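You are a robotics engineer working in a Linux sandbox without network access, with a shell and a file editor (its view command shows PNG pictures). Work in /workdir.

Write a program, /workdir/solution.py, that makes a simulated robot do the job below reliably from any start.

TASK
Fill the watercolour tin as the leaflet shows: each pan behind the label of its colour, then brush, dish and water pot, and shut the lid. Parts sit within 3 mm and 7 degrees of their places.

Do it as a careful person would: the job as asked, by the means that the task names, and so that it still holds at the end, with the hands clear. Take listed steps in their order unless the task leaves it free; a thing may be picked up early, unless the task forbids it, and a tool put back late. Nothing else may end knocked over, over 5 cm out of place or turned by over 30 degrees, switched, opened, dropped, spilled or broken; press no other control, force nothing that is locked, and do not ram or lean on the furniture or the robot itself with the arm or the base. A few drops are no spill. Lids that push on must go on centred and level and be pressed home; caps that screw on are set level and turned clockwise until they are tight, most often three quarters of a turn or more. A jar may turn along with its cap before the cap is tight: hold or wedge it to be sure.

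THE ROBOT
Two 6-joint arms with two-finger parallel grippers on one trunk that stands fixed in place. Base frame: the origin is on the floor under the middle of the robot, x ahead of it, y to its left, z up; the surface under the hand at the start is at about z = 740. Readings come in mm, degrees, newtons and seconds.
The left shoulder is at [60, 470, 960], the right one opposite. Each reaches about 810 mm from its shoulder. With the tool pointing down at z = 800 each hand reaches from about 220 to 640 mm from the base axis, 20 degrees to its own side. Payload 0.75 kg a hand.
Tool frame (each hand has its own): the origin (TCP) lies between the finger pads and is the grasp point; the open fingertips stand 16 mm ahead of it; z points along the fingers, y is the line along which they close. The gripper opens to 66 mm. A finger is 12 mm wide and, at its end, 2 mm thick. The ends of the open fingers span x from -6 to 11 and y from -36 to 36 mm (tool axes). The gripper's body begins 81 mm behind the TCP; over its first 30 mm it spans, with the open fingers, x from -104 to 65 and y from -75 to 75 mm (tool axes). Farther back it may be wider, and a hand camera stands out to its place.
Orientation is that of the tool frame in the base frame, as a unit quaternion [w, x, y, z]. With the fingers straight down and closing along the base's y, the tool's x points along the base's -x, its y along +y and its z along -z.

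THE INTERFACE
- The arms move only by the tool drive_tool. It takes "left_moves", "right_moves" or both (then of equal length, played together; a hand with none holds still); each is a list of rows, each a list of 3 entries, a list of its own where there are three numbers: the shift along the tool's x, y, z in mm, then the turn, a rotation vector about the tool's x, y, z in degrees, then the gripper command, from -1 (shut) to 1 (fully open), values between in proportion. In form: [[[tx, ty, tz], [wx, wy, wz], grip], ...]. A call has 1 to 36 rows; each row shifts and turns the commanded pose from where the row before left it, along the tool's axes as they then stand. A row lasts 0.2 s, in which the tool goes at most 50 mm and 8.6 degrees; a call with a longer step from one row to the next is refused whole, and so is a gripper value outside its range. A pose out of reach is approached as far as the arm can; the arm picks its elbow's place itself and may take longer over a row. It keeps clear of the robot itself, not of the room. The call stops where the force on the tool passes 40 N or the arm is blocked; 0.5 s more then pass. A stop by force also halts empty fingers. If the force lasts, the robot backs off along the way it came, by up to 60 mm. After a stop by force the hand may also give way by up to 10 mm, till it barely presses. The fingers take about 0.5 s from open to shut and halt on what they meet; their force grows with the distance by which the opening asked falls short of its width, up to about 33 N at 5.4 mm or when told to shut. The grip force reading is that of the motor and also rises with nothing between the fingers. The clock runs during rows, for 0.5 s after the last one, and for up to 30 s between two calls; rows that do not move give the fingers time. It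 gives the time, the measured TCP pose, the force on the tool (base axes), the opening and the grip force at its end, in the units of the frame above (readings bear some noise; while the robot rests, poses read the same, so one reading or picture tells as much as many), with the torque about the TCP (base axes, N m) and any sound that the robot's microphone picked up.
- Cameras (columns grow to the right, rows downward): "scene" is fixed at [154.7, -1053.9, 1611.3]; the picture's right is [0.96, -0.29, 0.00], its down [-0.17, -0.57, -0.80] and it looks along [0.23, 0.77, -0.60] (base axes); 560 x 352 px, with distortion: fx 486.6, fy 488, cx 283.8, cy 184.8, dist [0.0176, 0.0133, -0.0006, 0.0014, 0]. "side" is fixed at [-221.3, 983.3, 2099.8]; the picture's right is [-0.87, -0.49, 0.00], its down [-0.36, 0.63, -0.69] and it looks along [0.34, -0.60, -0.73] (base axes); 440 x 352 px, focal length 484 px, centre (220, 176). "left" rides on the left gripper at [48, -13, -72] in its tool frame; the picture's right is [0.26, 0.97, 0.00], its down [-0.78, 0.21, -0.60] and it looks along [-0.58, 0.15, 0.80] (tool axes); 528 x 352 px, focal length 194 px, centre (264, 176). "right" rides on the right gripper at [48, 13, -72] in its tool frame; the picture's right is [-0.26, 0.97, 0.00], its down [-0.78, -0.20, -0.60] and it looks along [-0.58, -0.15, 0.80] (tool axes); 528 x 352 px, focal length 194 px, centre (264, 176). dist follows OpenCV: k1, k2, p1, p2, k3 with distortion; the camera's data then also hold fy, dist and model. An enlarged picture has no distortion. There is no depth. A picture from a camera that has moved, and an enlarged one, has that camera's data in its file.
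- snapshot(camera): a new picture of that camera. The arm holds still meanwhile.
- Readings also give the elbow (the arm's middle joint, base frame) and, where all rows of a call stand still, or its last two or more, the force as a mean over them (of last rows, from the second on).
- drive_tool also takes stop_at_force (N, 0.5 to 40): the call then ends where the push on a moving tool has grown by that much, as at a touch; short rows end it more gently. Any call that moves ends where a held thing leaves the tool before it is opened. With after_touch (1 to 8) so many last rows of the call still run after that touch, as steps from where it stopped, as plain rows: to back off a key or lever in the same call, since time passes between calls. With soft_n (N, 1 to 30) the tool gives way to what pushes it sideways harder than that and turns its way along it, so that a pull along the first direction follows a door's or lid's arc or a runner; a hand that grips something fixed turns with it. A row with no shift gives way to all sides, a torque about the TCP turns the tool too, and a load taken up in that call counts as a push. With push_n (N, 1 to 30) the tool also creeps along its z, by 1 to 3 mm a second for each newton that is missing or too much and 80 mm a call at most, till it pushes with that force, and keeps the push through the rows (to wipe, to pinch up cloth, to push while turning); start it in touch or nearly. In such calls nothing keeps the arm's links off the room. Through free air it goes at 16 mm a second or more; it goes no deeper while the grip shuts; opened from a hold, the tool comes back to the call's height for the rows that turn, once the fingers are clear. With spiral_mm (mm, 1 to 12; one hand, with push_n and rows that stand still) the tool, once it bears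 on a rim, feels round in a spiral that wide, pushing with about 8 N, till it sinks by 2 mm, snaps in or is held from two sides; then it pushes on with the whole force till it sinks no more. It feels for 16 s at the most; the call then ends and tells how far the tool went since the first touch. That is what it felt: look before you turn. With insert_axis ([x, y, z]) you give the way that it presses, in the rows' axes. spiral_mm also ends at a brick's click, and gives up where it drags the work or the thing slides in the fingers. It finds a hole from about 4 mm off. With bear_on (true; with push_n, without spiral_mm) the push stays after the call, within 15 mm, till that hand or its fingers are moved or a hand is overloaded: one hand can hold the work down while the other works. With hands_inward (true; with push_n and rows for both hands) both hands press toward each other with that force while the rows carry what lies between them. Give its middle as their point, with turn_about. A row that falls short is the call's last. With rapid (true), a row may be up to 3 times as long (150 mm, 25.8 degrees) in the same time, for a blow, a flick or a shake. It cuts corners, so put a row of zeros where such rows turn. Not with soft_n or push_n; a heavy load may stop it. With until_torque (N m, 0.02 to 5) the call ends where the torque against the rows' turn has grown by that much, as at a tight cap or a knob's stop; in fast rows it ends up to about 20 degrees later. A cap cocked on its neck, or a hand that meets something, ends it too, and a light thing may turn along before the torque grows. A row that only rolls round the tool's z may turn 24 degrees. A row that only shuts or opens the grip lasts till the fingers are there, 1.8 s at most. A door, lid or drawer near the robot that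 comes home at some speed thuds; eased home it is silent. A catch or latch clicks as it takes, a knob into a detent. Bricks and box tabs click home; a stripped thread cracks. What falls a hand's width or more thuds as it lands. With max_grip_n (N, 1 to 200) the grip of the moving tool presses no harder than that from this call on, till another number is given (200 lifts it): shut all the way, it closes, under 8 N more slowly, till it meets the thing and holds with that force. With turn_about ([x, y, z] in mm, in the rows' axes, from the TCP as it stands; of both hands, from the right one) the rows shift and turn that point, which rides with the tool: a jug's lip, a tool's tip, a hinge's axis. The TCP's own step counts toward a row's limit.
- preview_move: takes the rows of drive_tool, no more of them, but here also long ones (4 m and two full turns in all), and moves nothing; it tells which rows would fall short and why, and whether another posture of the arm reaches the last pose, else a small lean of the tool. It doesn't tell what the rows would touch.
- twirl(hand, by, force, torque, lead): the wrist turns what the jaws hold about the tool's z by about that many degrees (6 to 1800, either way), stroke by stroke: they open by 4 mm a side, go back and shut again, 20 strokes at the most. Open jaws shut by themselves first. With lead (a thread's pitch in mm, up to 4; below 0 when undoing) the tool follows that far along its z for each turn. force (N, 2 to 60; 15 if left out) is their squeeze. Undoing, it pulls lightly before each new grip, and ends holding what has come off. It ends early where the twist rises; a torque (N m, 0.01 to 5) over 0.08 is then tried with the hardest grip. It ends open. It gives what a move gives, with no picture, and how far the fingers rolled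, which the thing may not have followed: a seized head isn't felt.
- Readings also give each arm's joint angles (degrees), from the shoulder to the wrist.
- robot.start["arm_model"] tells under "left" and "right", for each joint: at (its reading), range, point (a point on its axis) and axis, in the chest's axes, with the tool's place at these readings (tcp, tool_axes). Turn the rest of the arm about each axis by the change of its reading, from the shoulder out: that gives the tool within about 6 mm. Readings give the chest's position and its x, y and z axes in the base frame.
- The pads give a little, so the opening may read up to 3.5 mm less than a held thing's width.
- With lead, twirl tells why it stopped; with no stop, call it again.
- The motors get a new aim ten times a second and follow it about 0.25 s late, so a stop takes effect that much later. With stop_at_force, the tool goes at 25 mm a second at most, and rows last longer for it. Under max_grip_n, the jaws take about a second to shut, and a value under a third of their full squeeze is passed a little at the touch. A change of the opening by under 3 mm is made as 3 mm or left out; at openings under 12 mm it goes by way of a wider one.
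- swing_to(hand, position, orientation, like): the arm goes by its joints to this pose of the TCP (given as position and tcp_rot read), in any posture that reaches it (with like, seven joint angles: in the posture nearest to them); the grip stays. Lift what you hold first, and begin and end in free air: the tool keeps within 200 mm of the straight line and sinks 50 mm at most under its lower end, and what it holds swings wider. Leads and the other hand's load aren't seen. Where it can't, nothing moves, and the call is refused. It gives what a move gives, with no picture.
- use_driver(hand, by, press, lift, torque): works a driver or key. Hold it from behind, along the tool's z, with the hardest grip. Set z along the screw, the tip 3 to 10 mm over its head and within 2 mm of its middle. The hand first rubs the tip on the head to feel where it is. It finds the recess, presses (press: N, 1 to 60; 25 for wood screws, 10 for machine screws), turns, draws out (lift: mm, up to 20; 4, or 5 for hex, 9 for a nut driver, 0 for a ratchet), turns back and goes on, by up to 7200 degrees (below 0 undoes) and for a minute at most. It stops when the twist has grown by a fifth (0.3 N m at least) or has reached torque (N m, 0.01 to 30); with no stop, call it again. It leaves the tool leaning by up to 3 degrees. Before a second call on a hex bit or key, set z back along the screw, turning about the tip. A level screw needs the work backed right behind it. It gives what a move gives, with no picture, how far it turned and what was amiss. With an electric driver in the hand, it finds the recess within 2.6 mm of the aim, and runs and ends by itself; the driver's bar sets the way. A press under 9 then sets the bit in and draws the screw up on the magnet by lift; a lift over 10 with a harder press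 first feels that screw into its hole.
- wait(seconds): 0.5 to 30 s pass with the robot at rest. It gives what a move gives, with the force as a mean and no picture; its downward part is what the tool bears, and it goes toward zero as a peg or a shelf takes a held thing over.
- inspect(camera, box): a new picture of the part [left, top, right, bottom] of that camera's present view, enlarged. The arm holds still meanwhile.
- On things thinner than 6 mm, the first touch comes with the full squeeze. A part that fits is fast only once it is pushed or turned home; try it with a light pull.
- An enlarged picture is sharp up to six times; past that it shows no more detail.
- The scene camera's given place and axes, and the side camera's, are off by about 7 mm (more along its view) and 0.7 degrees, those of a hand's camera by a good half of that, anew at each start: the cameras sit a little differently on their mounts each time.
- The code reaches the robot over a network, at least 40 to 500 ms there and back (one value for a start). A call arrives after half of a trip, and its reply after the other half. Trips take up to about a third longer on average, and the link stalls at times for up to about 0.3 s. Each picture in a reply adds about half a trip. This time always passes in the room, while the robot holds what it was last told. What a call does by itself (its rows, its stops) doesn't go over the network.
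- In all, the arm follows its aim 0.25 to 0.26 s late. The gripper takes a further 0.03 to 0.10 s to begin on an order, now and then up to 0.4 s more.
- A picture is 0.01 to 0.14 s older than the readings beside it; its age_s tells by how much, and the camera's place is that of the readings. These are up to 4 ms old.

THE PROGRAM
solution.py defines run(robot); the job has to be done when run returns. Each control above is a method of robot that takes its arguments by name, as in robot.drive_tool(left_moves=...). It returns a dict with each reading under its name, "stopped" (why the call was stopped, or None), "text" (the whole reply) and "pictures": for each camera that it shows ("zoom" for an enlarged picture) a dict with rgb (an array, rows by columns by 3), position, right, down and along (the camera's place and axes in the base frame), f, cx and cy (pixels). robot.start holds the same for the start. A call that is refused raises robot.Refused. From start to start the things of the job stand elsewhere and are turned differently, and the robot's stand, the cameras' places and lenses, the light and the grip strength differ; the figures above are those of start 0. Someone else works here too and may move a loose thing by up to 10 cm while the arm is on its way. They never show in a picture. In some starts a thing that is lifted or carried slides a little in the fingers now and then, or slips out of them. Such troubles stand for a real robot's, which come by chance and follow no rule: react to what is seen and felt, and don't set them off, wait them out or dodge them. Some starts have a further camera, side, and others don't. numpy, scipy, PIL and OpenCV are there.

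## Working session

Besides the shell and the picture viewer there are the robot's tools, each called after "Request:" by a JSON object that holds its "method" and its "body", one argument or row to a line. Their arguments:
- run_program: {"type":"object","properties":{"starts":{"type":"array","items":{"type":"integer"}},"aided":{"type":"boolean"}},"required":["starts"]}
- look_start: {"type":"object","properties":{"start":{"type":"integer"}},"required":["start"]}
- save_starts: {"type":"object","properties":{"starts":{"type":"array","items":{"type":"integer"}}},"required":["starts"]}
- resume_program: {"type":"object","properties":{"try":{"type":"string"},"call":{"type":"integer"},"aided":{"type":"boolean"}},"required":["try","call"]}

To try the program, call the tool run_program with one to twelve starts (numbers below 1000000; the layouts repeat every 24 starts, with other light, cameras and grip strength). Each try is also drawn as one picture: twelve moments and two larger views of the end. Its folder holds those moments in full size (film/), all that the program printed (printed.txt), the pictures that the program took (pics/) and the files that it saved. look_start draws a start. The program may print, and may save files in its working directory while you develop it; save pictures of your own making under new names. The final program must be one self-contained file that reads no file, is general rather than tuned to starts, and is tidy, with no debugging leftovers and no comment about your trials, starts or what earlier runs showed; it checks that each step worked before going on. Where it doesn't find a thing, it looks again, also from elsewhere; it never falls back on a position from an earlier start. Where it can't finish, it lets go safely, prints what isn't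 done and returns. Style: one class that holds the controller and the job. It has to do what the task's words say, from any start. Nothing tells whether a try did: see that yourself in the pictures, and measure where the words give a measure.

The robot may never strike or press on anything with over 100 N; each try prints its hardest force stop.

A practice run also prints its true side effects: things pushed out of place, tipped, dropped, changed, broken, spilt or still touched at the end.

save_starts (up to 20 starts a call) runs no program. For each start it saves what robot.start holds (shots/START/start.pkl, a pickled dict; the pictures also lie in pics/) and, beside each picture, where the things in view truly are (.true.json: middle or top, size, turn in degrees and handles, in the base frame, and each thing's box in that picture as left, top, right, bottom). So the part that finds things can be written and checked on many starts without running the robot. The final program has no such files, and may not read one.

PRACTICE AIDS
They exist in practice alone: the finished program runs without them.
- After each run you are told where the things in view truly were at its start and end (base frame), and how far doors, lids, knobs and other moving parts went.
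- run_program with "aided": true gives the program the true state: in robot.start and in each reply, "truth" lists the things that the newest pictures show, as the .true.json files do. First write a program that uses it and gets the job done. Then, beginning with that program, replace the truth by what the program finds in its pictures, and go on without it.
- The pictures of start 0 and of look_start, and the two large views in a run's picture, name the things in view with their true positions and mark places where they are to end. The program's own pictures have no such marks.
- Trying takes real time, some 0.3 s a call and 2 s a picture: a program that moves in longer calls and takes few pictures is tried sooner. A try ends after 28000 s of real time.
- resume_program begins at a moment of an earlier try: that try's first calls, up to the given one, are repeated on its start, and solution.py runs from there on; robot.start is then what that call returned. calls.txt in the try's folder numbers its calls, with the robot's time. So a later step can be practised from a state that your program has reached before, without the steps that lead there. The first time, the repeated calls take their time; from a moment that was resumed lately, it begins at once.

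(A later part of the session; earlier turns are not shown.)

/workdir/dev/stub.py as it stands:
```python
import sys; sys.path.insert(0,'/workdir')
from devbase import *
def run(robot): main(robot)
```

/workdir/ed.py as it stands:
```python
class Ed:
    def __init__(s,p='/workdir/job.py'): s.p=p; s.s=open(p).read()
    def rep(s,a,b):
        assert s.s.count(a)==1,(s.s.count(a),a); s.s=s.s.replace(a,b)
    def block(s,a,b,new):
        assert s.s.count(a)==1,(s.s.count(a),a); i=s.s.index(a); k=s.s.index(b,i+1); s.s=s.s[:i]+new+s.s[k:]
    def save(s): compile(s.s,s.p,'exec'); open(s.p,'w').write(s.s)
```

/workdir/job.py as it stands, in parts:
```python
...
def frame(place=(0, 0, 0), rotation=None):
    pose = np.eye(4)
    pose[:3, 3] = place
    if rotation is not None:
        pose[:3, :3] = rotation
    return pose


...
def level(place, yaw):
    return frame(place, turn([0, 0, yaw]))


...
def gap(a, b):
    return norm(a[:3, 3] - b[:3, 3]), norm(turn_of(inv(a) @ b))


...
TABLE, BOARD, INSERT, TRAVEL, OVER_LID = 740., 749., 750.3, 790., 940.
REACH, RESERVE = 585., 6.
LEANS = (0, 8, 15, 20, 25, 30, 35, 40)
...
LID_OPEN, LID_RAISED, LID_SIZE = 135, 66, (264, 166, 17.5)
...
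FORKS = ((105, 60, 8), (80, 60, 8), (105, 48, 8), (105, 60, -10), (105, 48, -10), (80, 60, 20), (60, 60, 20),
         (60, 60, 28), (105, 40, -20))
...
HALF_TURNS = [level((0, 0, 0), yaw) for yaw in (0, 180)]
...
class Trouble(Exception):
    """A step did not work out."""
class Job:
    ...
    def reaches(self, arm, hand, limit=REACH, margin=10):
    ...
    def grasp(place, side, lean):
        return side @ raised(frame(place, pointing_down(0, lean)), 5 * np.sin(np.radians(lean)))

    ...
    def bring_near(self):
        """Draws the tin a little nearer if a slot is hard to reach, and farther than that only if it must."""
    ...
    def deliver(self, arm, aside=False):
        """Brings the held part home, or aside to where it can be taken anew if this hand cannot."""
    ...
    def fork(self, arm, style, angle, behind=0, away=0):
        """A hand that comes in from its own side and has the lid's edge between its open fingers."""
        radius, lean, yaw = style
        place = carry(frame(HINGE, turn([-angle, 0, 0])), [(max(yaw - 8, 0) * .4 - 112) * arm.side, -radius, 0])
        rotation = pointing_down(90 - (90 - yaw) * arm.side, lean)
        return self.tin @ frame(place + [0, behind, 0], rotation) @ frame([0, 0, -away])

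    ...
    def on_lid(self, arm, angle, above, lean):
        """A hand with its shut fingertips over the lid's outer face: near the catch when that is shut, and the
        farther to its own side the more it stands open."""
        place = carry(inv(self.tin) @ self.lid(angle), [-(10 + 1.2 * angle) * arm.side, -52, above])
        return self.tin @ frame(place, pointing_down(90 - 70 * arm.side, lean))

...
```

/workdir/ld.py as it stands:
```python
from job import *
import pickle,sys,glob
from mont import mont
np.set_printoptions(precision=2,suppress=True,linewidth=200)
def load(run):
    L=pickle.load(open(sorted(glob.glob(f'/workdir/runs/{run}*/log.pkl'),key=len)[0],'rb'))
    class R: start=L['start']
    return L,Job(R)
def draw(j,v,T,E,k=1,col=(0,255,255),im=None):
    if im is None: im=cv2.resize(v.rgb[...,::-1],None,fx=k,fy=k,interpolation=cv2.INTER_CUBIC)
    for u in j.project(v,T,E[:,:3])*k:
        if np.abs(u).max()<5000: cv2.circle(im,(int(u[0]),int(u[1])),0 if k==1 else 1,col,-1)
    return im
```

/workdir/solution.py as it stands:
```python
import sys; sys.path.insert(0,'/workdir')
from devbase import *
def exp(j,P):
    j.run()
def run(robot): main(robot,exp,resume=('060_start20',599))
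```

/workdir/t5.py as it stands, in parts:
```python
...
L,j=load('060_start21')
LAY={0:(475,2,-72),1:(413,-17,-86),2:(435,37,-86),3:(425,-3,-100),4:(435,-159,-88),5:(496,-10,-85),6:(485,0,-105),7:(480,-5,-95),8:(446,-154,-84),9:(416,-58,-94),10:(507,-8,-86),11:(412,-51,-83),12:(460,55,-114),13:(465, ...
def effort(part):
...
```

```bash
cd /workdir && cat > e1.py <<'E'
from ed import Ed
e=Ed()
e.rep("""        if part.seated:
            return
        self.bring_near()
""","""        if part.seated:
            return
""")
e.rep("""            self.deliver(self.arm, aside=True)
""","""            self.deliver(self.arm, aside=True)
        self.bring_near()
""")
e.save()
E
python e1.py; cat > t6.py <<'E'
from t5 import *
def lid_ok():
    a=any(all(j.reaches(arm,j.fork(arm,st,*p),REACH+10,4) for p in ((135,23,70),(135,23),(95,),(58,),(58,8,60))) for st,arm in product(FORKS,j.arms))
    b=any(all(j.reaches(arm,j.on_lid(arm,*p,lean)) for p in ((66,30),(33,0),(0,0))) for lean,arm in product(range(10,61,5),j.arms))
    return ('' if a else 'F')+('' if b else 'P')
def draw(d):
    grasps=[frame([x,-78,0])@j.grasp((0,0,2),s,l) for x,s,l in product((-76,-25,25,76),HALF_TURNS,LEANS)]
    if not any(j.reaches(a,j.tin@g,REACH+12,3) for a in j.arms for g in grasps): raise Trouble()
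    j.drawn_to=frame([-d,0,0])@j.tin; j.tin=frame([-d+6,0,0])@j.tin
j.draw_tin=draw
for p in j.parts: p.seated=False
for yaw in (-65,-88,-118):
    print('yaw',yaw)
    for x in (320,360,420,480,510,540,580,620):
        o=[]
        for y in (-250,-180,-110,-50,0,50,110,160):
            j.tin=level([x,y,INSERT],yaw); j.drawn_to=np.eye(4)
            try: j.bring_near(); s=''
            except Trouble: s='X'
            e=max(j.effort(p,REACH+RESERVE) for p in j.parts)
            o.append(f'{x-j.tin[0,3]:3.0f}/{e:3.0f}{s+lid_ok():3}')
        print(x,' '.join(o))
E
python t6.py
```

```text
yaw -65
320   0/  4      0/  3      0/  3      0/  2      0/  2      0/  2      0/  0      0/  0F  
360   0/  4      0/  4      0/  3      0/  3      0/  8      0/  8      0/  7      0/  1   
420   0/  4      0/  4      0/ 11      0/  8      0/ 21      0/ 20      0/ 15      0/  8   
480   0/  4F     0/ 11      0/ 21      0/ 23     36/ 26      0/ 71      0/ 41      0/ 20   
510   0/  4F     0/ 13      0/ 24     36/ 20     44/ 41     36/ 71      0/ 71      0/ 41   
540   0/ 14FP    0/ 23FP   36/ 24     52/ 41     76/ 41     60/ 71     36/ 71      0/ 71   
580   0/ 24FP   36/ 23FP   60/ 71P    76/inf     76/inf     76/inf     68/ 71     36/ 71   
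620  36/ 24FP   76/ 23FP   76/infP    76/inf     76/inf     76/inf     76/inf     76/ 71   
yaw -88
320   0/ 14      0/  2      0/  1      0/  1      0/  1      0/  1      0/  1      0/  1   
360   0/  3      0/  2      0/  1      0/  1      0/  1      0/  9      0/  8      0/  2   
420   0/  3      0/  2      0/  9      0/ 14      0/ 16      0/ 21      0/ 15      0/  8   
480   0/  3      0/ 10      0/ 23      0/ 26      0/ 42     36/ 42      0/ 41      0/ 20   
510   0/ 10      0/ 15      0/ 57      0/ 57     36/ 42     52/ 72      0/ 71      0/ 25   
540   0/ 12      0/ 23     36/ 42     36/ 47     44/ 72     76/inf     36/ 56      0/ 56   
580   0/ 28F    36/ 27     68/ 57     68/ 57     76/inf     76/inf     68/ 71     36/ 57   
620  36/ 28F    68/ 42     76/inf     76/infF    76/inf     76/inf     76/inf     76/ 57   
yaw -118
320  76/infF     0/  0F     0/  0F     0/  2      0/  2      0/  3      0/  3      0/  3   
360   0/  1F     0/  0F     0/  0      0/  8      0/ 11      0/  3      0/  3      0/  4   
420   0/  1      0/  1      0/  8      0/ 23      0/ 21      0/ 15      0/  8      0/  4   
480   0/  1      0/  9      0/ 26      0/ 71     36/ 23      0/ 41      0/ 20      0/  8   
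510   0/  9      0/ 16      0/ 41     36/ 71     60/ 25     36/ 23      0/ 25P     0/ 15   
540   0/ 16      0/ 26     36/ 41     60/ 71     76/inf     60/ 41     36/ 25P     0/ 71P  
580   0/ 26     36/ 26     52/ 71     76/inf     76/inf     76/inf     68/ 56P    36/ 71P  
620  36/ 41     44/ 71     76/inf     76/inf     76/inf     76/inf     76/infP    76/ 71P  
```

```bash
cd /workdir && cat > e1.py <<'E'
from ed import Ed
e=Ed()
e.rep('''    def bring_near(self):
        """Draws the tin a little nearer if a slot is hard to reach, and farther than that only if it must."""
        for _ in range(6):
            away = gap(self.drawn_to, self.tin)[0]
            limit = REACH if away > 25 else REACH + RESERVE
            if all(part.seated or self.effort(part, limit) < np.inf for part in self.parts):
                return
''','''    def near_enough(self, limit):
        return self.tin[0, 3] < 440 or (all(part.seated or self.effort(part, limit) < np.inf for part in self.parts)
                                        and self.way_to_raise(LID_OPEN) and self.way_to_press(LID_RAISED))

    def bring_near(self):
        """Draws the tin a little nearer if it is hard to reach, and farther than that only if it must."""
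        for _ in range(10):
            away = gap(self.drawn_to, self.tin)[0]
            if self.near_enough(REACH if away > 25 else REACH + RESERVE):
                return
''')
e.rep('''    def raise_lid(self):
''','''    def way_to_raise(self, start):
        poses = (start, 23, 70), (start, 23), (95,), (58,), (58, 8, 60)
        return next(((arm, style) for style, arm in product(FORKS, self.arms)
                     if all(self.reaches(arm, self.fork(arm, style, *pose), REACH + 10, 4) for pose in poses)), None)

    def raise_lid(self):
''')
e.rep('''        for style, arm in product(FORKS, self.arms):
            if all(self.reaches(arm, self.fork(arm, style, *pose), REACH + 10, 4)
                   for pose in ((start, 23, 70), (start, 23), (95,), (58,), (58, 8, 60))):
                break
        else:
            raise Trouble('no hand reaches it')
''','''        way = self.way_to_raise(start)
        if way is None:
            raise Trouble('no hand reaches it')
        arm, style = way
''')
e.rep('''    def press_lid(self):
''','''    def way_to_press(self, start):
        arms, poses = sorted(self.arms, key=lambda arm: arm is not self.arm), ((start, 30), (start / 2, 0), (0, 0))
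        return next(((arm, lean) for lean, arm in product(range(10, 61, 5), arms)
                     if all(self.reaches(arm, self.on_lid(arm, *pose, lean)) for pose in poses)), None)

    def press_lid(self):
''')
e.rep('''        for lean, arm in product(range(10, 61, 5), sorted(self.arms, key=lambda arm: arm is not self.arm)):
            if all(self.reaches(arm, self.on_lid(arm, *pose, lean)) for pose in ((start, 30), (start / 2, 0), (0, 0))):
                break
        else:
            raise Trouble('no hand reaches it')
''','''        way = self.way_to_press(start)
        if way is None:
            raise Trouble('no hand reaches it')
        arm, lean = way
''')
e.save()
E
python e1.py; awk 'length>120' job.py; python t6.py; cat > t7.py <<'E'
from t5 import *
for k,(x,y,yaw) in LAY.items():
    o=[]
    for dx in (0,5,10,15,20):
        j.tin=level([x+dx,y,INSERT],yaw)
        for p in j.parts: p.seated=False
        o.append('.' if j.near_enough(REACH) else 'D' if j.way_to_raise(135) and j.way_to_press(66) else 'L')
    print(k,''.join(o),end=' | ')
E
python t7.py; cp dev/stub.py solution.py; cp job.py dev/job_v18.py
```

```text
yaw -65
320   0/  4      0/  3      0/  3      0/  2      0/  2      0/  2      0/  0      0/  0F  
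360   0/  4      0/  4      0/  3      0/  3      0/  8      0/  8      0/  7      0/  1   
420   0/  4      0/  4      0/ 11      0/  8      0/ 21      0/ 20      0/ 15      0/  8   
480  36/  4      0/ 11      0/ 21      0/ 23     36/ 26      0/ 71      0/ 41      0/ 20   
510  44/  4      0/ 13      0/ 24     36/ 20     44/ 41     36/ 71      0/ 71      0/ 41   
540  76/  4     36/ 13     36/ 24     52/ 41     76/ 41     60/ 71     36/ 71      0/ 71   
580 108/  4F    68/ 13     68/ 24     92/ 41    108/inf    100/ 71     68/ 71     36/ 71   
620 108/  4F   108/ 13    108/ 24    108/inf    108/inf    108/inf    108/ 71     76/ 71   
yaw -88
320   0/ 14      0/  2      0/  1      0/  1      0/  1      0/  1      0/  1      0/  1   
360   0/  3      0/  2      0/  1      0/  1      0/  1      0/  9      0/  8      0/  2   
420   0/  3      0/  2      0/  9      0/ 14      0/ 16      0/ 21      0/ 15      0/  8   
480   0/  3      0/ 10      0/ 23      0/ 26      0/ 42     36/ 42      0/ 41      0/ 20   
510   0/ 10      0/ 15      0/ 57      0/ 57     36/ 42     52/ 72      0/ 71      0/ 25   
540   0/ 12      0/ 23     36/ 42     36/ 47     44/ 72     84/ 57     36/ 56      0/ 56   
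580  36/ 15     36/ 27     68/ 57     68/ 57     84/ 72    108/inf     68/ 71     36/ 57   
620  60/ 21     68/ 42    108/ 57    108/ 57    108/inf    108/inf    108/ 71     76/ 57   
yaw -118
320   0/infF     0/  0F     0/  0F     0/  2      0/  2      0/  3      0/  3      0/  3   
360   0/  1F     0/  0F     0/  0      0/  8      0/ 11      0/  3      0/  3      0/  4   
420   0/  1      0/  1      0/  8      0/ 23      0/ 21      0/ 15      0/  8      0/  4   
480   0/  1      0/  9      0/ 26      0/ 71     36/ 23      0/ 41      0/ 20      0/  8   
510   0/  9      0/ 16      0/ 41     36/ 71     60/ 25     36/ 23     36/ 20      0/ 15   
540   0/ 16      0/ 26     36/ 41     60/ 71     84/ 41     60/ 41     44/ 20     36/ 15   
580   0/ 26     36/ 26     52/ 71    100/ 71    108/inf    100/ 41     84/ 20     76/ 15   
620  36/ 41     44/ 71     92/ 71    108/inf    108/inf    108/inf    108/ 56P   108/ 15P  
0 ....D | 1 ..... | 2 ..... | 3 ..... | 4 ..... | 5 ....D | 6 ..DDD | 7 ..... | 8 ..... | 9 ..... | 10 .DDDD | 11 ..... | 12 ..... | 13 ..... | 14 ..... | 15 ..... | 16 ..DDD | 17 ..... | 18 ....D | 19 ..... | 20 DDDDD | 21 DDDDD | 22 DDDDD | 23 ..... | 
```

Request:
{"method": "run_program", "body": {
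  "starts": [20,21,44,45,46,68,69,70,274,280,270,47],
  "aided": true
}}

```text
start 20: the program ran to its end; ended at 901 s after 602 calls; force stops 0; side effects: none; picture: runs/063_start20/film.png
truly, at the start (base frame, mm): watercolour tin middle [517.0, -57.0, 747.0], turned -69.0 degrees; teal refill pan middle [365.0, 276.0, 756.0], turned -96.0 degrees; red refill pan middle [356.0, 192.0, 756.0], turned -96.0 degrees; white refill pan middle [427.0, 269.0, 756.0], turned -96.0 degrees; yellow refill pan middle [418.0, 186.0, 756.0], turned -96.0 degrees; brown refill pan middle [490.0, 279.0, 756.0], turned 26.0 degrees; pink refill pan middle [484.0, 158.0, 756.0], turned -150.0 degrees; blue refill pan middle [550.0, 256.0, 756.0], turned -96.0 degrees; orange refill pan middle [559.0, 167.0, 756.0], turned 150.0 degrees; green refill pan middle [450.0, -274.0, 756.0], turned -100.0 degrees; purple refill pan middle [436.0, -357.0, 756.0], turned -100.0 degrees; travel brush middle [628.0, -342.0, 760.0], turned -9.0 degrees; small blue dish middle [537.0, -289.0, 756.0], turned -100.0 degrees; little water pot middle [523.0, -372.0, 758.0], turned -100.0 degrees; pan board middle [453.0, 224.0, 744.0], turned -96.0 degrees; brush board middle [535.0, -331.0, 749.0], turned -100.0 degrees
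truly, at the end (base frame, mm): watercolour tin middle [479.0, -62.0, 747.0], turned -70.0 degrees; teal refill pan middle [460.0, -15.0, 751.0], turned -70.0 degrees; red refill pan middle [436.0, -78.0, 751.0], turned -70.0 degrees; white refill pan middle [514.0, -157.0, 751.0], turned 111.0 degrees; yellow refill pan middle [401.0, 18.0, 751.0], turned -70.0 degrees; brown refill pan middle [496.0, -110.0, 751.0], turned -69.0 degrees; pink refill pan middle [454.0, -126.0, 751.0], turned 111.0 degrees; blue refill pan middle [443.0, 33.0, 751.0], turned -70.0 degrees; orange refill pan middle [418.0, -30.0, 751.0], turned 111.0 degrees; green refill pan middle [478.0, -62.0, 751.0], turned -70.0 degrees; purple refill pan middle [471.0, -173.0, 751.0], turned 110.0 degrees; travel brush middle [507.0, 13.0, 753.0], turned -160.0 degrees; small blue dish middle [543.0, -83.0, 751.0], turned -70.0 degrees; little water pot middle [563.0, -136.0, 753.0], turned -79.0 degrees; folded yellow t-shirt middle [481.0, 511.0, 792.0], turned -90.0 degrees; folded yellow t-shirt middle [487.0, 505.0, 771.0], turned -89.0 degrees
truly, parts that move: watercolour tin lid turns from 0 (shut) to 135 (open) degrees: 135 at the start, -0 to 135 on the way, -0 at the end
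Done.
real 630s cpu 91s

start 21: the program ran to its end; ended at 978 s after 603 calls; force stops 0; side effects: none; picture: runs/063_start21/film.png
truly, at the start (base frame, mm): watercolour tin middle [535.0, -1.0, 747.0], turned -86.0 degrees; teal refill pan middle [373.0, 278.0, 756.0], turned 24.0 degrees; red refill pan middle [399.0, 206.0, 756.0], turned -81.0 degrees; white refill pan middle [447.0, 298.0, 756.0], turned -81.0 degrees; yellow refill pan middle [460.0, 216.0, 756.0], turned -81.0 degrees; brown refill pan middle [508.0, 308.0, 756.0], turned -81.0 degrees; pink refill pan middle [521.0, 225.0, 756.0], turned -81.0 degrees; blue refill pan middle [569.0, 318.0, 756.0], turned -81.0 degrees; orange refill pan middle [582.0, 235.0, 756.0], turned -81.0 degrees; green refill pan middle [388.0, -216.0, 756.0], turned -97.0 degrees; purple refill pan middle [365.0, -315.0, 756.0], turned 28.0 degrees; travel brush middle [568.0, -276.0, 760.0], turned -6.0 degrees; small blue dish middle [476.0, -227.0, 756.0], turned -97.0 degrees; little water pot middle [474.0, -317.0, 758.0], turned -57.0 degrees; pan board middle [484.0, 262.0, 744.0], turned -81.0 degrees; brush board middle [475.0, -269.0, 749.0], turned -97.0 degrees
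truly, at the end (base frame, mm): watercolour tin middle [493.0, 9.0, 747.0], turned -85.0 degrees; teal refill pan middle [487.0, 60.0, 751.0], turned -85.0 degrees; red refill pan middle [447.0, 4.0, 751.0], turned -85.0 degrees; white refill pan middle [501.0, -92.0, 751.0], turned -85.0 degrees; yellow refill pan middle [437.0, 106.0, 751.0], turned -85.0 degrees; brown refill pan middle [496.0, -41.0, 751.0], turned -85.0 degrees; pink refill pan middle [451.0, -46.0, 751.0], turned -84.0 degrees; blue refill pan middle [482.0, 110.0, 751.0], turned -84.0 degrees; orange refill pan middle [442.0, 55.0, 751.0], turned -85.0 degrees; green refill pan middle [492.0, 9.0, 751.0], turned -85.0 degrees; purple refill pan middle [456.0, -96.0, 751.0], turned 95.0 degrees; travel brush middle [539.0, 75.0, 753.0], turned 6.0 degrees; small blue dish middle [549.0, -28.0, 751.0], turned -85.0 degrees; little water pot middle [554.0, -84.0, 753.0], turned -81.0 degrees; folded yellow t-shirt middle [481.0, 561.0, 792.0], turned -90.0 degrees; folded yellow t-shirt middle [487.0, 555.0, 771.0], turned -89.0 degrees
truly, parts that move: watercolour tin lid turns from 0 (shut) to 135 (open) degrees: 135 at the start, -0 to 135 on the way, -0 at the end
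Done.
real 641s cpu 88s

start 44: the program ran to its end; ended at 1175 s after 594 calls; force stops 0; side effects: none; picture: runs/063_start44/film.png
truly, at the start (base frame, mm): watercolour tin middle [517.0, -57.0, 747.0], turned -69.0 degrees; teal refill pan middle [365.0, 276.0, 756.0], turned -96.0 degrees; red refill pan middle [356.0, 192.0, 756.0], turned -96.0 degrees; white refill pan middle [427.0, 269.0, 756.0], turned -96.0 degrees; yellow refill pan middle [418.0, 186.0, 756.0], turned -96.0 degrees; brown refill pan middle [490.0, 279.0, 756.0], turned 26.0 degrees; pink refill pan middle [484.0, 158.0, 756.0], turned -150.0 degrees; blue refill pan middle [550.0, 256.0, 756.0], turned -96.0 degrees; orange refill pan middle [559.0, 167.0, 756.0], turned 150.0 degrees; green refill pan middle [450.0, -274.0, 756.0], turned -100.0 degrees; purple refill pan middle [436.0, -357.0, 756.0], turned -100.0 degrees; travel brush middle [628.0, -342.0, 760.0], turned -9.0 degrees; small blue dish middle [537.0, -289.0, 756.0], turned -100.0 degrees; little water pot middle [523.0, -372.0, 758.0], turned -100.0 degrees; brush board middle [535.0, -331.0, 749.0], turned -100.0 degrees; pan board middle [453.0, 224.0, 744.0], turned -96.0 degrees
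truly, at the end (base frame, mm): watercolour tin middle [477.0, -69.0, 747.0], turned -67.0 degrees; teal refill pan middle [456.0, -23.0, 751.0], turned -67.0 degrees; red refill pan middle [434.0, -88.0, 751.0], turned -67.0 degrees; white refill pan middle [515.0, -164.0, 751.0], turned 113.0 degrees; yellow refill pan middle [395.0, 5.0, 751.0], turned -67.0 degrees; brown refill pan middle [496.0, -117.0, 751.0], turned -67.0 degrees; pink refill pan middle [454.0, -135.0, 751.0], turned 113.0 degrees; blue refill pan middle [436.0, 23.0, 751.0], turned -67.0 degrees; orange refill pan middle [415.0, -41.0, 751.0], turned 113.0 degrees; green refill pan middle [476.0, -70.0, 751.0], turned -67.0 degrees; purple refill pan middle [474.0, -182.0, 751.0], turned 113.0 degrees; travel brush middle [502.0, 6.0, 753.0], turned 23.0 degrees; small blue dish middle [541.0, -88.0, 751.0], turned -67.0 degrees; little water pot middle [564.0, -140.0, 753.0], turned -76.0 degrees; folded yellow t-shirt middle [481.0, 511.0, 792.0], turned -90.0 degrees; folded yellow t-shirt middle [487.0, 505.0, 771.0], turned -89.0 degrees
truly, parts that move: watercolour tin lid turns from 0 (shut) to 135 (open) degrees: 135 at the start, -0 to 135 on the way, -0 at the end
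brown: it is not where it was
Done.
real 681s cpu 91s

start 45: the program ran to its end; ended at 915 s after 594 calls; force stops 0; side effects: none; picture: runs/063_start45/film.png
truly, at the start (base frame, mm): watercolour tin middle [535.0, -1.0, 747.0], turned -86.0 degrees; teal refill pan middle [373.0, 278.0, 756.0], turned 24.0 degrees; red refill pan middle [399.0, 206.0, 756.0], turned -81.0 degrees; white refill pan middle [447.0, 298.0, 756.0], turned -81.0 degrees; yellow refill pan middle [460.0, 216.0, 756.0], turned -81.0 degrees; brown refill pan middle [508.0, 308.0, 756.0], turned -81.0 degrees; pink refill pan middle [521.0, 225.0, 756.0], turned -81.0 degrees; blue refill pan middle [569.0, 318.0, 756.0], turned -81.0 degrees; orange refill pan middle [582.0, 235.0, 756.0], turned -81.0 degrees; green refill pan middle [388.0, -216.0, 756.0], turned -97.0 degrees; purple refill pan middle [365.0, -315.0, 756.0], turned 28.0 degrees; travel brush middle [568.0, -276.0, 760.0], turned -6.0 degrees; small blue dish middle [476.0, -227.0, 756.0], turned -97.0 degrees; little water pot middle [474.0, -317.0, 758.0], turned -57.0 degrees; brush board middle [475.0, -269.0, 749.0], turned -97.0 degrees; pan board middle [484.0, 262.0, 744.0], turned -81.0 degrees
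truly, at the end (base frame, mm): watercolour tin middle [501.0, -3.0, 747.0], turned -86.0 degrees; teal refill pan middle [496.0, 47.0, 751.0], turned -86.0 degrees; red refill pan middle [455.0, -6.0, 751.0], turned -86.0 degrees; white refill pan middle [506.0, -104.0, 751.0], turned -86.0 degrees; yellow refill pan middle [448.0, 95.0, 751.0], turned -86.0 degrees; brown refill pan middle [503.0, -54.0, 751.0], turned -86.0 degrees; pink refill pan middle [458.0, -56.0, 751.0], turned -86.0 degrees; blue refill pan middle [493.0, 98.0, 751.0], turned -86.0 degrees; orange refill pan middle [452.0, 44.0, 751.0], turned -86.0 degrees; green refill pan middle [500.0, -3.0, 751.0], turned -86.0 degrees; purple refill pan middle [461.0, -107.0, 751.0], turned 94.0 degrees; travel brush middle [549.0, 60.0, 753.0], turned 4.0 degrees; small blue dish middle [556.0, -41.0, 751.0], turned -86.0 degrees; little water pot middle [559.0, -98.0, 753.0], turned -83.0 degrees; folded yellow t-shirt middle [481.0, 561.0, 792.0], turned -90.0 degrees; folded yellow t-shirt middle [487.0, 555.0, 771.0], turned -89.0 degrees
truly, parts that move: watercolour tin lid turns from 0 (shut) to 135 (open) degrees: 135 at the start, -0 to 135 on the way, -0 at the end
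Done.
real 656s cpu 104s

start 46: the program ran to its end; ended at 898 s after 626 calls; force stops 0; side effects: none; picture: runs/063_start46/film.png
truly, at the start (base frame, mm): watercolour tin middle [480.0, 30.0, 747.0], turned -86.0 degrees; teal refill pan middle [414.0, 375.0, 756.0], turned -100.0 degrees; red refill pan middle [399.0, 293.0, 756.0], turned -100.0 degrees; white refill pan middle [485.0, 368.0, 756.0], turned 162.0 degrees; yellow refill pan middle [460.0, 282.0, 756.0], turned -100.0 degrees; brown refill pan middle [536.0, 353.0, 756.0], turned -100.0 degrees; pink refill pan middle [521.0, 271.0, 756.0], turned -100.0 degrees; blue refill pan middle [597.0, 342.0, 756.0], turned -100.0 degrees; orange refill pan middle [582.0, 260.0, 756.0], turned -100.0 degrees; green refill pan middle [407.0, -172.0, 756.0], turned -89.0 degrees; purple refill pan middle [406.0, -242.0, 756.0], turned 165.0 degrees; travel brush middle [593.0, -206.0, 760.0], turned 2.0 degrees; small blue dish middle [495.0, -171.0, 756.0], turned -89.0 degrees; little water pot middle [488.0, -228.0, 758.0], turned -151.0 degrees; pan board middle [498.0, 317.0, 744.0], turned -100.0 degrees; brush board middle [500.0, -213.0, 749.0], turned -89.0 degrees
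truly, at the end (base frame, mm): watercolour tin middle [446.0, 34.0, 747.0], turned -86.0 degrees; teal refill pan middle [440.0, 84.0, 751.0], turned -86.0 degrees; red refill pan middle [400.0, 30.0, 751.0], turned -86.0 degrees; white refill pan middle [452.0, -67.0, 751.0], turned 94.0 degrees; yellow refill pan middle [392.0, 131.0, 751.0], turned -86.0 degrees; brown refill pan middle [448.0, -17.0, 751.0], turned 94.0 degrees; pink refill pan middle [403.0, -20.0, 751.0], turned -86.0 degrees; blue refill pan middle [437.0, 135.0, 751.0], turned -85.0 degrees; orange refill pan middle [396.0, 81.0, 751.0], turned 94.0 degrees; green refill pan middle [445.0, 34.0, 751.0], turned -86.0 degrees; purple refill pan middle [407.0, -70.0, 751.0], turned -86.0 degrees; travel brush middle [493.0, 97.0, 753.0], turned 5.0 degrees; small blue dish middle [501.0, -4.0, 751.0], turned -86.0 degrees; little water pot middle [505.0, -60.0, 753.0], turned -176.0 degrees; folded yellow t-shirt middle [481.0, 611.0, 792.0], turned -90.0 degrees; folded yellow t-shirt middle [487.0, 605.0, 771.0], turned -89.0 degrees
truly, parts that move: watercolour tin lid turns from 0 (shut) to 135 (open) degrees: 135 at the start, -0 to 135 on the way, -0 at the end
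Done.
real 667s cpu 104s

start 68: the program ran to its end; ended at 1098 s after 609 calls; force stops 0; side effects: none; picture: runs/063_start68/film.png
truly, at the start (base frame, mm): watercolour tin middle [517.0, -57.0, 747.0], turned -69.0 degrees; teal refill pan middle [365.0, 276.0, 756.0], turned -96.0 degrees; red refill pan middle [356.0, 192.0, 756.0], turned -96.0 degrees; white refill pan middle [427.0, 269.0, 756.0], turned -96.0 degrees; yellow refill pan middle [418.0, 186.0, 756.0], turned -96.0 degrees; brown refill pan middle [490.0, 279.0, 756.0], turned 26.0 degrees; pink refill pan middle [484.0, 158.0, 756.0], turned -150.0 degrees; blue refill pan middle [550.0, 256.0, 756.0], turned -96.0 degrees; orange refill pan middle [559.0, 167.0, 756.0], turned 150.0 degrees; green refill pan middle [450.0, -274.0, 756.0], turned -100.0 degrees; purple refill pan middle [436.0, -357.0, 756.0], turned -100.0 degrees; travel brush middle [628.0, -342.0, 760.0], turned -9.0 degrees; small blue dish middle [537.0, -289.0, 756.0], turned -100.0 degrees; little water pot middle [523.0, -372.0, 758.0], turned -100.0 degrees; pan board middle [453.0, 224.0, 744.0], turned -96.0 degrees; brush board middle [535.0, -331.0, 749.0], turned -100.0 degrees
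truly, at the end (base frame, mm): watercolour tin middle [480.0, -60.0, 747.0], turned -69.0 degrees; teal refill pan middle [461.0, -14.0, 751.0], turned -69.0 degrees; red refill pan middle [437.0, -77.0, 751.0], turned -69.0 degrees; white refill pan middle [515.0, -155.0, 751.0], turned 111.0 degrees; yellow refill pan middle [400.0, 18.0, 751.0], turned -69.0 degrees; brown refill pan middle [497.0, -108.0, 751.0], turned -69.0 degrees; pink refill pan middle [454.0, -124.0, 751.0], turned 111.0 degrees; blue refill pan middle [443.0, 34.0, 751.0], turned -69.0 degrees; orange refill pan middle [419.0, -30.0, 751.0], turned 111.0 degrees; green refill pan middle [479.0, -61.0, 751.0], turned -69.0 degrees; purple refill pan middle [473.0, -172.0, 751.0], turned 111.0 degrees; travel brush middle [507.0, 15.0, 753.0], turned 21.0 degrees; small blue dish middle [544.0, -81.0, 751.0], turned -69.0 degrees; little water pot middle [564.0, -133.0, 753.0], turned -78.0 degrees; folded yellow t-shirt middle [481.0, 511.0, 792.0], turned -90.0 degrees; folded yellow t-shirt middle [487.0, 505.0, 771.0], turned -89.0 degrees
truly, parts that move: watercolour tin lid turns from 0 (shut) to 135 (open) degrees: 135 at the start, -0 to 135 on the way, -0 at the end
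white: it is not where it was
brush: it is not properly in the fingers
Done.
real 683s cpu 105s

start 69: the program ran to its end; ended at 1216 s after 609 calls; force stops 0; side effects: none; picture: runs/063_start69/film.png
truly, at the start (base frame, mm): watercolour tin middle [535.0, -1.0, 747.0], turned -86.0 degrees; teal refill pan middle [373.0, 278.0, 756.0], turned 24.0 degrees; red refill pan middle [399.0, 206.0, 756.0], turned -81.0 degrees; white refill pan middle [447.0, 298.0, 756.0], turned -81.0 degrees; yellow refill pan middle [460.0, 216.0, 756.0], turned -81.0 degrees; brown refill pan middle [508.0, 308.0, 756.0], turned -81.0 degrees; pink refill pan middle [521.0, 225.0, 756.0], turned -81.0 degrees; blue refill pan middle [569.0, 318.0, 756.0], turned -81.0 degrees; orange refill pan middle [582.0, 235.0, 756.0], turned -81.0 degrees; green refill pan middle [388.0, -216.0, 756.0], turned -97.0 degrees; purple refill pan middle [365.0, -315.0, 756.0], turned 28.0 degrees; travel brush middle [568.0, -276.0, 760.0], turned -6.0 degrees; small blue dish middle [476.0, -227.0, 756.0], turned -97.0 degrees; little water pot middle [474.0, -317.0, 758.0], turned -57.0 degrees; pan board middle [484.0, 262.0, 744.0], turned -81.0 degrees; brush board middle [475.0, -269.0, 749.0], turned -97.0 degrees
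truly, at the end (base frame, mm): watercolour tin middle [498.0, -6.0, 747.0], turned -86.0 degrees; teal refill pan middle [494.0, 44.0, 751.0], turned -86.0 degrees; red refill pan middle [452.0, -10.0, 751.0], turned -86.0 degrees; white refill pan middle [504.0, -107.0, 751.0], turned -86.0 degrees; yellow refill pan middle [445.0, 92.0, 751.0], turned -86.0 degrees; brown refill pan middle [500.0, -56.0, 751.0], turned -86.0 degrees; pink refill pan middle [456.0, -59.0, 751.0], turned -86.0 degrees; blue refill pan middle [490.0, 95.0, 751.0], turned -86.0 degrees; orange refill pan middle [449.0, 41.0, 751.0], turned -86.0 degrees; green refill pan middle [497.0, -5.0, 751.0], turned -86.0 degrees; purple refill pan middle [459.0, -110.0, 751.0], turned 94.0 degrees; travel brush middle [546.0, 58.0, 753.0], turned -176.0 degrees; small blue dish middle [553.0, -44.0, 751.0], turned -86.0 degrees; little water pot middle [557.0, -101.0, 753.0], turned -83.0 degrees; folded yellow t-shirt middle [481.0, 561.0, 792.0], turned -90.0 degrees; folded yellow t-shirt middle [487.0, 555.0, 771.0], turned -89.0 degrees
truly, parts that move: watercolour tin lid turns from 0 (shut) to 135 (open) degrees: 135 at the start, -0 to 135 on the way, -0 at the end
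brown: it is not where it was
Done.
real 716s cpu 110s

start 70: the program ran to its end; ended at 1059 s after 547 calls; force stops 0; side effects: none; picture: runs/063_start70/film.png
truly, at the start (base frame, mm): watercolour tin middle [480.0, 30.0, 747.0], turned -86.0 degrees; teal refill pan middle [414.0, 375.0, 756.0], turned -100.0 degrees; red refill pan middle [399.0, 293.0, 756.0], turned -100.0 degrees; white refill pan middle [485.0, 368.0, 756.0], turned 162.0 degrees; yellow refill pan middle [460.0, 282.0, 756.0], turned -100.0 degrees; brown refill pan middle [536.0, 353.0, 756.0], turned -100.0 degrees; pink refill pan middle [521.0, 271.0, 756.0], turned -100.0 degrees; blue refill pan middle [597.0, 342.0, 756.0], turned -100.0 degrees; orange refill pan middle [582.0, 260.0, 756.0], turned -100.0 degrees; green refill pan middle [407.0, -172.0, 756.0], turned -89.0 degrees; purple refill pan middle [406.0, -242.0, 756.0], turned 165.0 degrees; travel brush middle [593.0, -206.0, 760.0], turned 2.0 degrees; small blue dish middle [495.0, -171.0, 756.0], turned -89.0 degrees; little water pot middle [488.0, -228.0, 758.0], turned -151.0 degrees; pan board middle [498.0, 317.0, 744.0], turned -100.0 degrees; watercolour tin lid middle [626.0, 40.0, 802.0], turned to 135.0 degrees (shut 0.0, open 135.0)
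truly, at the end (base frame, mm): watercolour tin middle [445.0, 34.0, 747.0], turned -86.0 degrees; teal refill pan middle [440.0, 85.0, 751.0], turned -86.0 degrees; red refill pan middle [399.0, 30.0, 751.0], turned -86.0 degrees; white refill pan middle [451.0, -67.0, 751.0], turned 94.0 degrees; yellow refill pan middle [391.0, 133.0, 751.0], turned -86.0 degrees; brown refill pan middle [448.0, -17.0, 751.0], turned -86.0 degrees; pink refill pan middle [402.0, -20.0, 751.0], turned -86.0 degrees; blue refill pan middle [436.0, 135.0, 751.0], turned -85.0 degrees; orange refill pan middle [395.0, 81.0, 751.0], turned 94.0 degrees; green refill pan middle [444.0, 35.0, 751.0], turned -86.0 degrees; purple refill pan middle [406.0, -70.0, 751.0], turned -86.0 degrees; travel brush middle [493.0, 97.0, 753.0], turned 5.0 degrees; small blue dish middle [500.0, -3.0, 751.0], turned -86.0 degrees; little water pot middle [505.0, -60.0, 753.0], turned -177.0 degrees; folded yellow t-shirt middle [481.0, 611.0, 792.0], turned -90.0 degrees; folded yellow t-shirt middle [487.0, 605.0, 771.0], turned -89.0 degrees
truly, parts that move: watercolour tin lid turns from 0 (shut) to 135 (open) degrees: 135 at the start, -0 to 135 on the way, -0 at the end
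Done.
real 649s cpu 85s

start 274: the program ran to its end; ended at 845 s after 557 calls; force stops 0; side effects: none; picture: runs/063_start274/film.png
truly, at the start (base frame, mm): watercolour tin middle [507.0, -8.0, 747.0], turned -86.0 degrees; teal refill pan middle [383.0, 297.0, 756.0], turned -89.0 degrees; red refill pan middle [384.0, 213.0, 756.0], turned -89.0 degrees; white refill pan middle [445.0, 298.0, 756.0], turned -89.0 degrees; yellow refill pan middle [436.0, 214.0, 756.0], turned -58.0 degrees; brown refill pan middle [507.0, 299.0, 756.0], turned -89.0 degrees; pink refill pan middle [508.0, 215.0, 756.0], turned -89.0 degrees; blue refill pan middle [569.0, 300.0, 756.0], turned -89.0 degrees; orange refill pan middle [570.0, 216.0, 756.0], turned -89.0 degrees; green refill pan middle [375.0, -213.0, 756.0], turned -93.0 degrees; purple refill pan middle [370.0, -297.0, 756.0], turned -93.0 degrees; travel brush middle [559.0, -261.0, 760.0], turned -2.0 degrees; small blue dish middle [456.0, -201.0, 756.0], turned -135.0 degrees; little water pot middle [458.0, -303.0, 758.0], turned -93.0 degrees; brush board middle [466.0, -261.0, 749.0], turned -93.0 degrees; pan board middle [476.0, 257.0, 744.0], turned -89.0 degrees
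truly, at the end (base frame, mm): watercolour tin middle [510.0, -10.0, 747.0], turned -86.0 degrees; teal refill pan middle [505.0, 40.0, 751.0], turned -85.0 degrees; red refill pan middle [463.0, -14.0, 751.0], turned -86.0 degrees; white refill pan middle [516.0, -111.0, 751.0], turned 94.0 degrees; yellow refill pan middle [456.0, 87.0, 751.0], turned -86.0 degrees; brown refill pan middle [512.0, -60.0, 751.0], turned -86.0 degrees; pink refill pan middle [467.0, -65.0, 751.0], turned 94.0 degrees; blue refill pan middle [501.0, 91.0, 751.0], turned -86.0 degrees; orange refill pan middle [460.0, 37.0, 751.0], turned -86.0 degrees; green refill pan middle [509.0, -10.0, 751.0], turned -86.0 degrees; purple refill pan middle [471.0, -115.0, 751.0], turned -86.0 degrees; travel brush middle [557.0, 55.0, 753.0], turned 5.0 degrees; small blue dish middle [565.0, -47.0, 751.0], turned -86.0 degrees; little water pot middle [570.0, -104.0, 753.0], turned -119.0 degrees; folded yellow t-shirt middle [481.0, 561.0, 792.0], turned -90.0 degrees; folded yellow t-shirt middle [487.0, 555.0, 771.0], turned -89.0 degrees
truly, parts that move: watercolour tin lid turns from 0 (shut) to 135 (open) degrees: 135 at the start, -0 to 135 on the way, -0 at the end
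brush: it is not where it was
Done.
real 609s cpu 93s

start 280: the program ran to its end; ended at 970 s after 544 calls; force stops 0; side effects: none; picture: runs/063_start280/film.png
truly, at the start (base frame, mm): watercolour tin middle [489.0, 6.0, 747.0], turned -74.0 degrees; teal refill pan middle [314.0, 312.0, 756.0], turned -81.0 degrees; red refill pan middle [313.0, 240.0, 756.0], turned -45.0 degrees; white refill pan middle [375.0, 322.0, 756.0], turned -81.0 degrees; yellow refill pan middle [388.0, 239.0, 756.0], turned -81.0 degrees; brown refill pan middle [436.0, 332.0, 756.0], turned -81.0 degrees; pink refill pan middle [449.0, 249.0, 756.0], turned -81.0 degrees; blue refill pan middle [511.0, 357.0, 756.0], turned 136.0 degrees; orange refill pan middle [524.0, 249.0, 756.0], turned 81.0 degrees; green refill pan middle [373.0, -219.0, 756.0], turned -91.0 degrees; purple refill pan middle [369.0, -290.0, 756.0], turned 121.0 degrees; travel brush middle [558.0, -260.0, 760.0], turned 0.0 degrees; small blue dish middle [461.0, -221.0, 756.0], turned -91.0 degrees; little water pot middle [459.0, -305.0, 758.0], turned -91.0 degrees; brush board middle [465.0, -263.0, 749.0], turned -91.0 degrees; pan board middle [412.0, 285.0, 744.0], turned -81.0 degrees
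truly, at the end (base frame, mm): watercolour tin middle [455.0, 3.0, 747.0], turned -75.0 degrees; teal refill pan middle [441.0, 51.0, 751.0], turned -75.0 degrees; red refill pan middle [411.0, -9.0, 751.0], turned -75.0 degrees; white refill pan middle [479.0, -96.0, 751.0], turned -75.0 degrees; yellow refill pan middle [385.0, 90.0, 751.0], turned -75.0 degrees; brown refill pan middle [467.0, -46.0, 751.0], turned -75.0 degrees; pink refill pan middle [423.0, -58.0, 751.0], turned -75.0 degrees; blue refill pan middle [428.0, 101.0, 751.0], turned 105.0 degrees; orange refill pan middle [398.0, 40.0, 751.0], turned 105.0 degrees; green refill pan middle [453.0, 3.0, 751.0], turned -75.0 degrees; purple refill pan middle [436.0, -107.0, 751.0], turned 104.0 degrees; travel brush middle [490.0, 75.0, 753.0], turned 15.0 degrees; small blue dish middle [516.0, -24.0, 751.0], turned -75.0 degrees; little water pot middle [530.0, -80.0, 753.0], turned -106.0 degrees; folded yellow t-shirt middle [431.0, 561.0, 792.0], turned -90.0 degrees; folded yellow t-shirt middle [437.0, 555.0, 771.0], turned -89.0 degrees
truly, parts that move: watercolour tin lid turns from 0 (shut) to 135 (open) degrees: 135 at the start, -0 to 135 on the way, -0 at the end
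Done.
real 625s cpu 83s

start 270: the program ran to its end; ended at 1084 s after 573 calls; force stops 0; side effects: none; picture: runs/063_start270/film.png
truly, at the start (base frame, mm): watercolour tin middle [485.0, 0.0, 747.0], turned -105.0 degrees; teal refill pan middle [318.0, 314.0, 756.0], turned -90.0 degrees; red refill pan middle [318.0, 230.0, 756.0], turned -90.0 degrees; white refill pan middle [380.0, 314.0, 756.0], turned -90.0 degrees; yellow refill pan middle [380.0, 230.0, 756.0], turned -90.0 degrees; brown refill pan middle [442.0, 314.0, 756.0], turned -90.0 degrees; pink refill pan middle [442.0, 230.0, 756.0], turned -90.0 degrees; blue refill pan middle [504.0, 314.0, 756.0], turned -90.0 degrees; orange refill pan middle [500.0, 214.0, 756.0], turned 132.0 degrees; green refill pan middle [351.0, -229.0, 756.0], turned -87.0 degrees; purple refill pan middle [356.0, -312.0, 756.0], turned -87.0 degrees; travel brush middle [538.0, -254.0, 760.0], turned 5.0 degrees; small blue dish middle [456.0, -240.0, 756.0], turned 157.0 degrees; little water pot middle [444.0, -307.0, 758.0], turned -87.0 degrees; pan board middle [411.0, 272.0, 744.0], turned -90.0 degrees; brush board middle [446.0, -265.0, 749.0], turned -87.0 degrees
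truly, at the end (base frame, mm): watercolour tin middle [488.0, 1.0, 747.0], turned -106.0 degrees; teal refill pan middle [500.0, 50.0, 751.0], turned -105.0 degrees; red refill pan middle [443.0, 14.0, 751.0], turned -105.0 degrees; white refill pan middle [460.0, -96.0, 751.0], turned -106.0 degrees; yellow refill pan middle [471.0, 111.0, 751.0], turned -105.0 degrees; brown refill pan middle [473.0, -47.0, 751.0], turned -106.0 degrees; pink refill pan middle [430.0, -35.0, 751.0], turned -106.0 degrees; blue refill pan middle [514.0, 99.0, 751.0], turned -106.0 degrees; orange refill pan middle [457.0, 63.0, 751.0], turned 74.0 degrees; green refill pan middle [487.0, 2.0, 751.0], turned -106.0 degrees; purple refill pan middle [416.0, -84.0, 751.0], turned -106.0 degrees; travel brush middle [554.0, 46.0, 753.0], turned -15.0 degrees; small blue dish middle [527.0, -53.0, 751.0], turned -106.0 degrees; little water pot middle [512.0, -108.0, 753.0], turned -131.0 degrees; folded yellow t-shirt middle [431.0, 561.0, 792.0], turned -90.0 degrees; folded yellow t-shirt middle [437.0, 555.0, 771.0], turned -89.0 degrees
truly, parts that move: watercolour tin lid turns from 0 (shut) to 135 (open) degrees: 135 at the start, -0 to 135 on the way, -0 at the end
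Done.
real 679s cpu 101s

start 47: the program ran to its end; ended at 935 s after 545 calls; force stops 0; side effects: none; picture: runs/063_start47/film.png
truly, at the start (base frame, mm): watercolour tin middle [378.0, -113.0, 747.0], turned -86.0 degrees; teal refill pan middle [333.0, 186.0, 756.0], turned -62.0 degrees; red refill pan middle [355.0, 122.0, 756.0], turned -78.0 degrees; white refill pan middle [403.0, 204.0, 756.0], turned -73.0 degrees; yellow refill pan middle [416.0, 135.0, 756.0], turned -78.0 degrees; brown refill pan middle [459.0, 230.0, 756.0], turned -78.0 degrees; pink refill pan middle [477.0, 148.0, 756.0], turned -78.0 degrees; blue refill pan middle [520.0, 243.0, 756.0], turned -78.0 degrees; orange refill pan middle [528.0, 140.0, 756.0], turned -104.0 degrees; green refill pan middle [289.0, -322.0, 756.0], turned -98.0 degrees; purple refill pan middle [278.0, -405.0, 756.0], turned -98.0 degrees; travel brush middle [469.0, -383.0, 760.0], turned -7.0 degrees; small blue dish middle [376.0, -334.0, 756.0], turned -98.0 degrees; little water pot middle [365.0, -417.0, 758.0], turned -98.0 degrees; brush board middle [376.0, -376.0, 749.0], turned -98.0 degrees; watercolour tin lid middle [523.0, -102.0, 802.0], turned to 135.0 degrees (shut 0.0, open 135.0)
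truly, at the end (base frame, mm): watercolour tin middle [381.0, -116.0, 747.0], turned -85.0 degrees; teal refill pan middle [375.0, -66.0, 751.0], turned -85.0 degrees; red refill pan middle [335.0, -120.0, 751.0], turned -85.0 degrees; white refill pan middle [388.0, -217.0, 751.0], turned -85.0 degrees; yellow refill pan middle [326.0, -18.0, 751.0], turned -85.0 degrees; brown refill pan middle [384.0, -166.0, 751.0], turned -85.0 degrees; pink refill pan middle [340.0, -170.0, 751.0], turned -85.0 degrees; blue refill pan middle [371.0, -15.0, 751.0], turned -85.0 degrees; orange refill pan middle [331.0, -69.0, 751.0], turned -85.0 degrees; green refill pan middle [380.0, -116.0, 751.0], turned -85.0 degrees; purple refill pan middle [344.0, -220.0, 751.0], turned -85.0 degrees; travel brush middle [427.0, -51.0, 753.0], turned 5.0 degrees; small blue dish middle [437.0, -153.0, 751.0], turned 95.0 degrees; little water pot middle [441.0, -210.0, 753.0], turned -93.0 degrees; folded yellow t-shirt middle [381.0, 461.0, 792.0], turned -90.0 degrees; folded yellow t-shirt middle [387.0, 455.0, 771.0], turned -89.0 degrees
truly, parts that move: watercolour tin lid turns from 0 (shut) to 135 (open) degrees: 135 at the start, -0 to 135 on the way, -0 at the end
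pink: it is not where it was
Done.
real 620s cpu 98s
```

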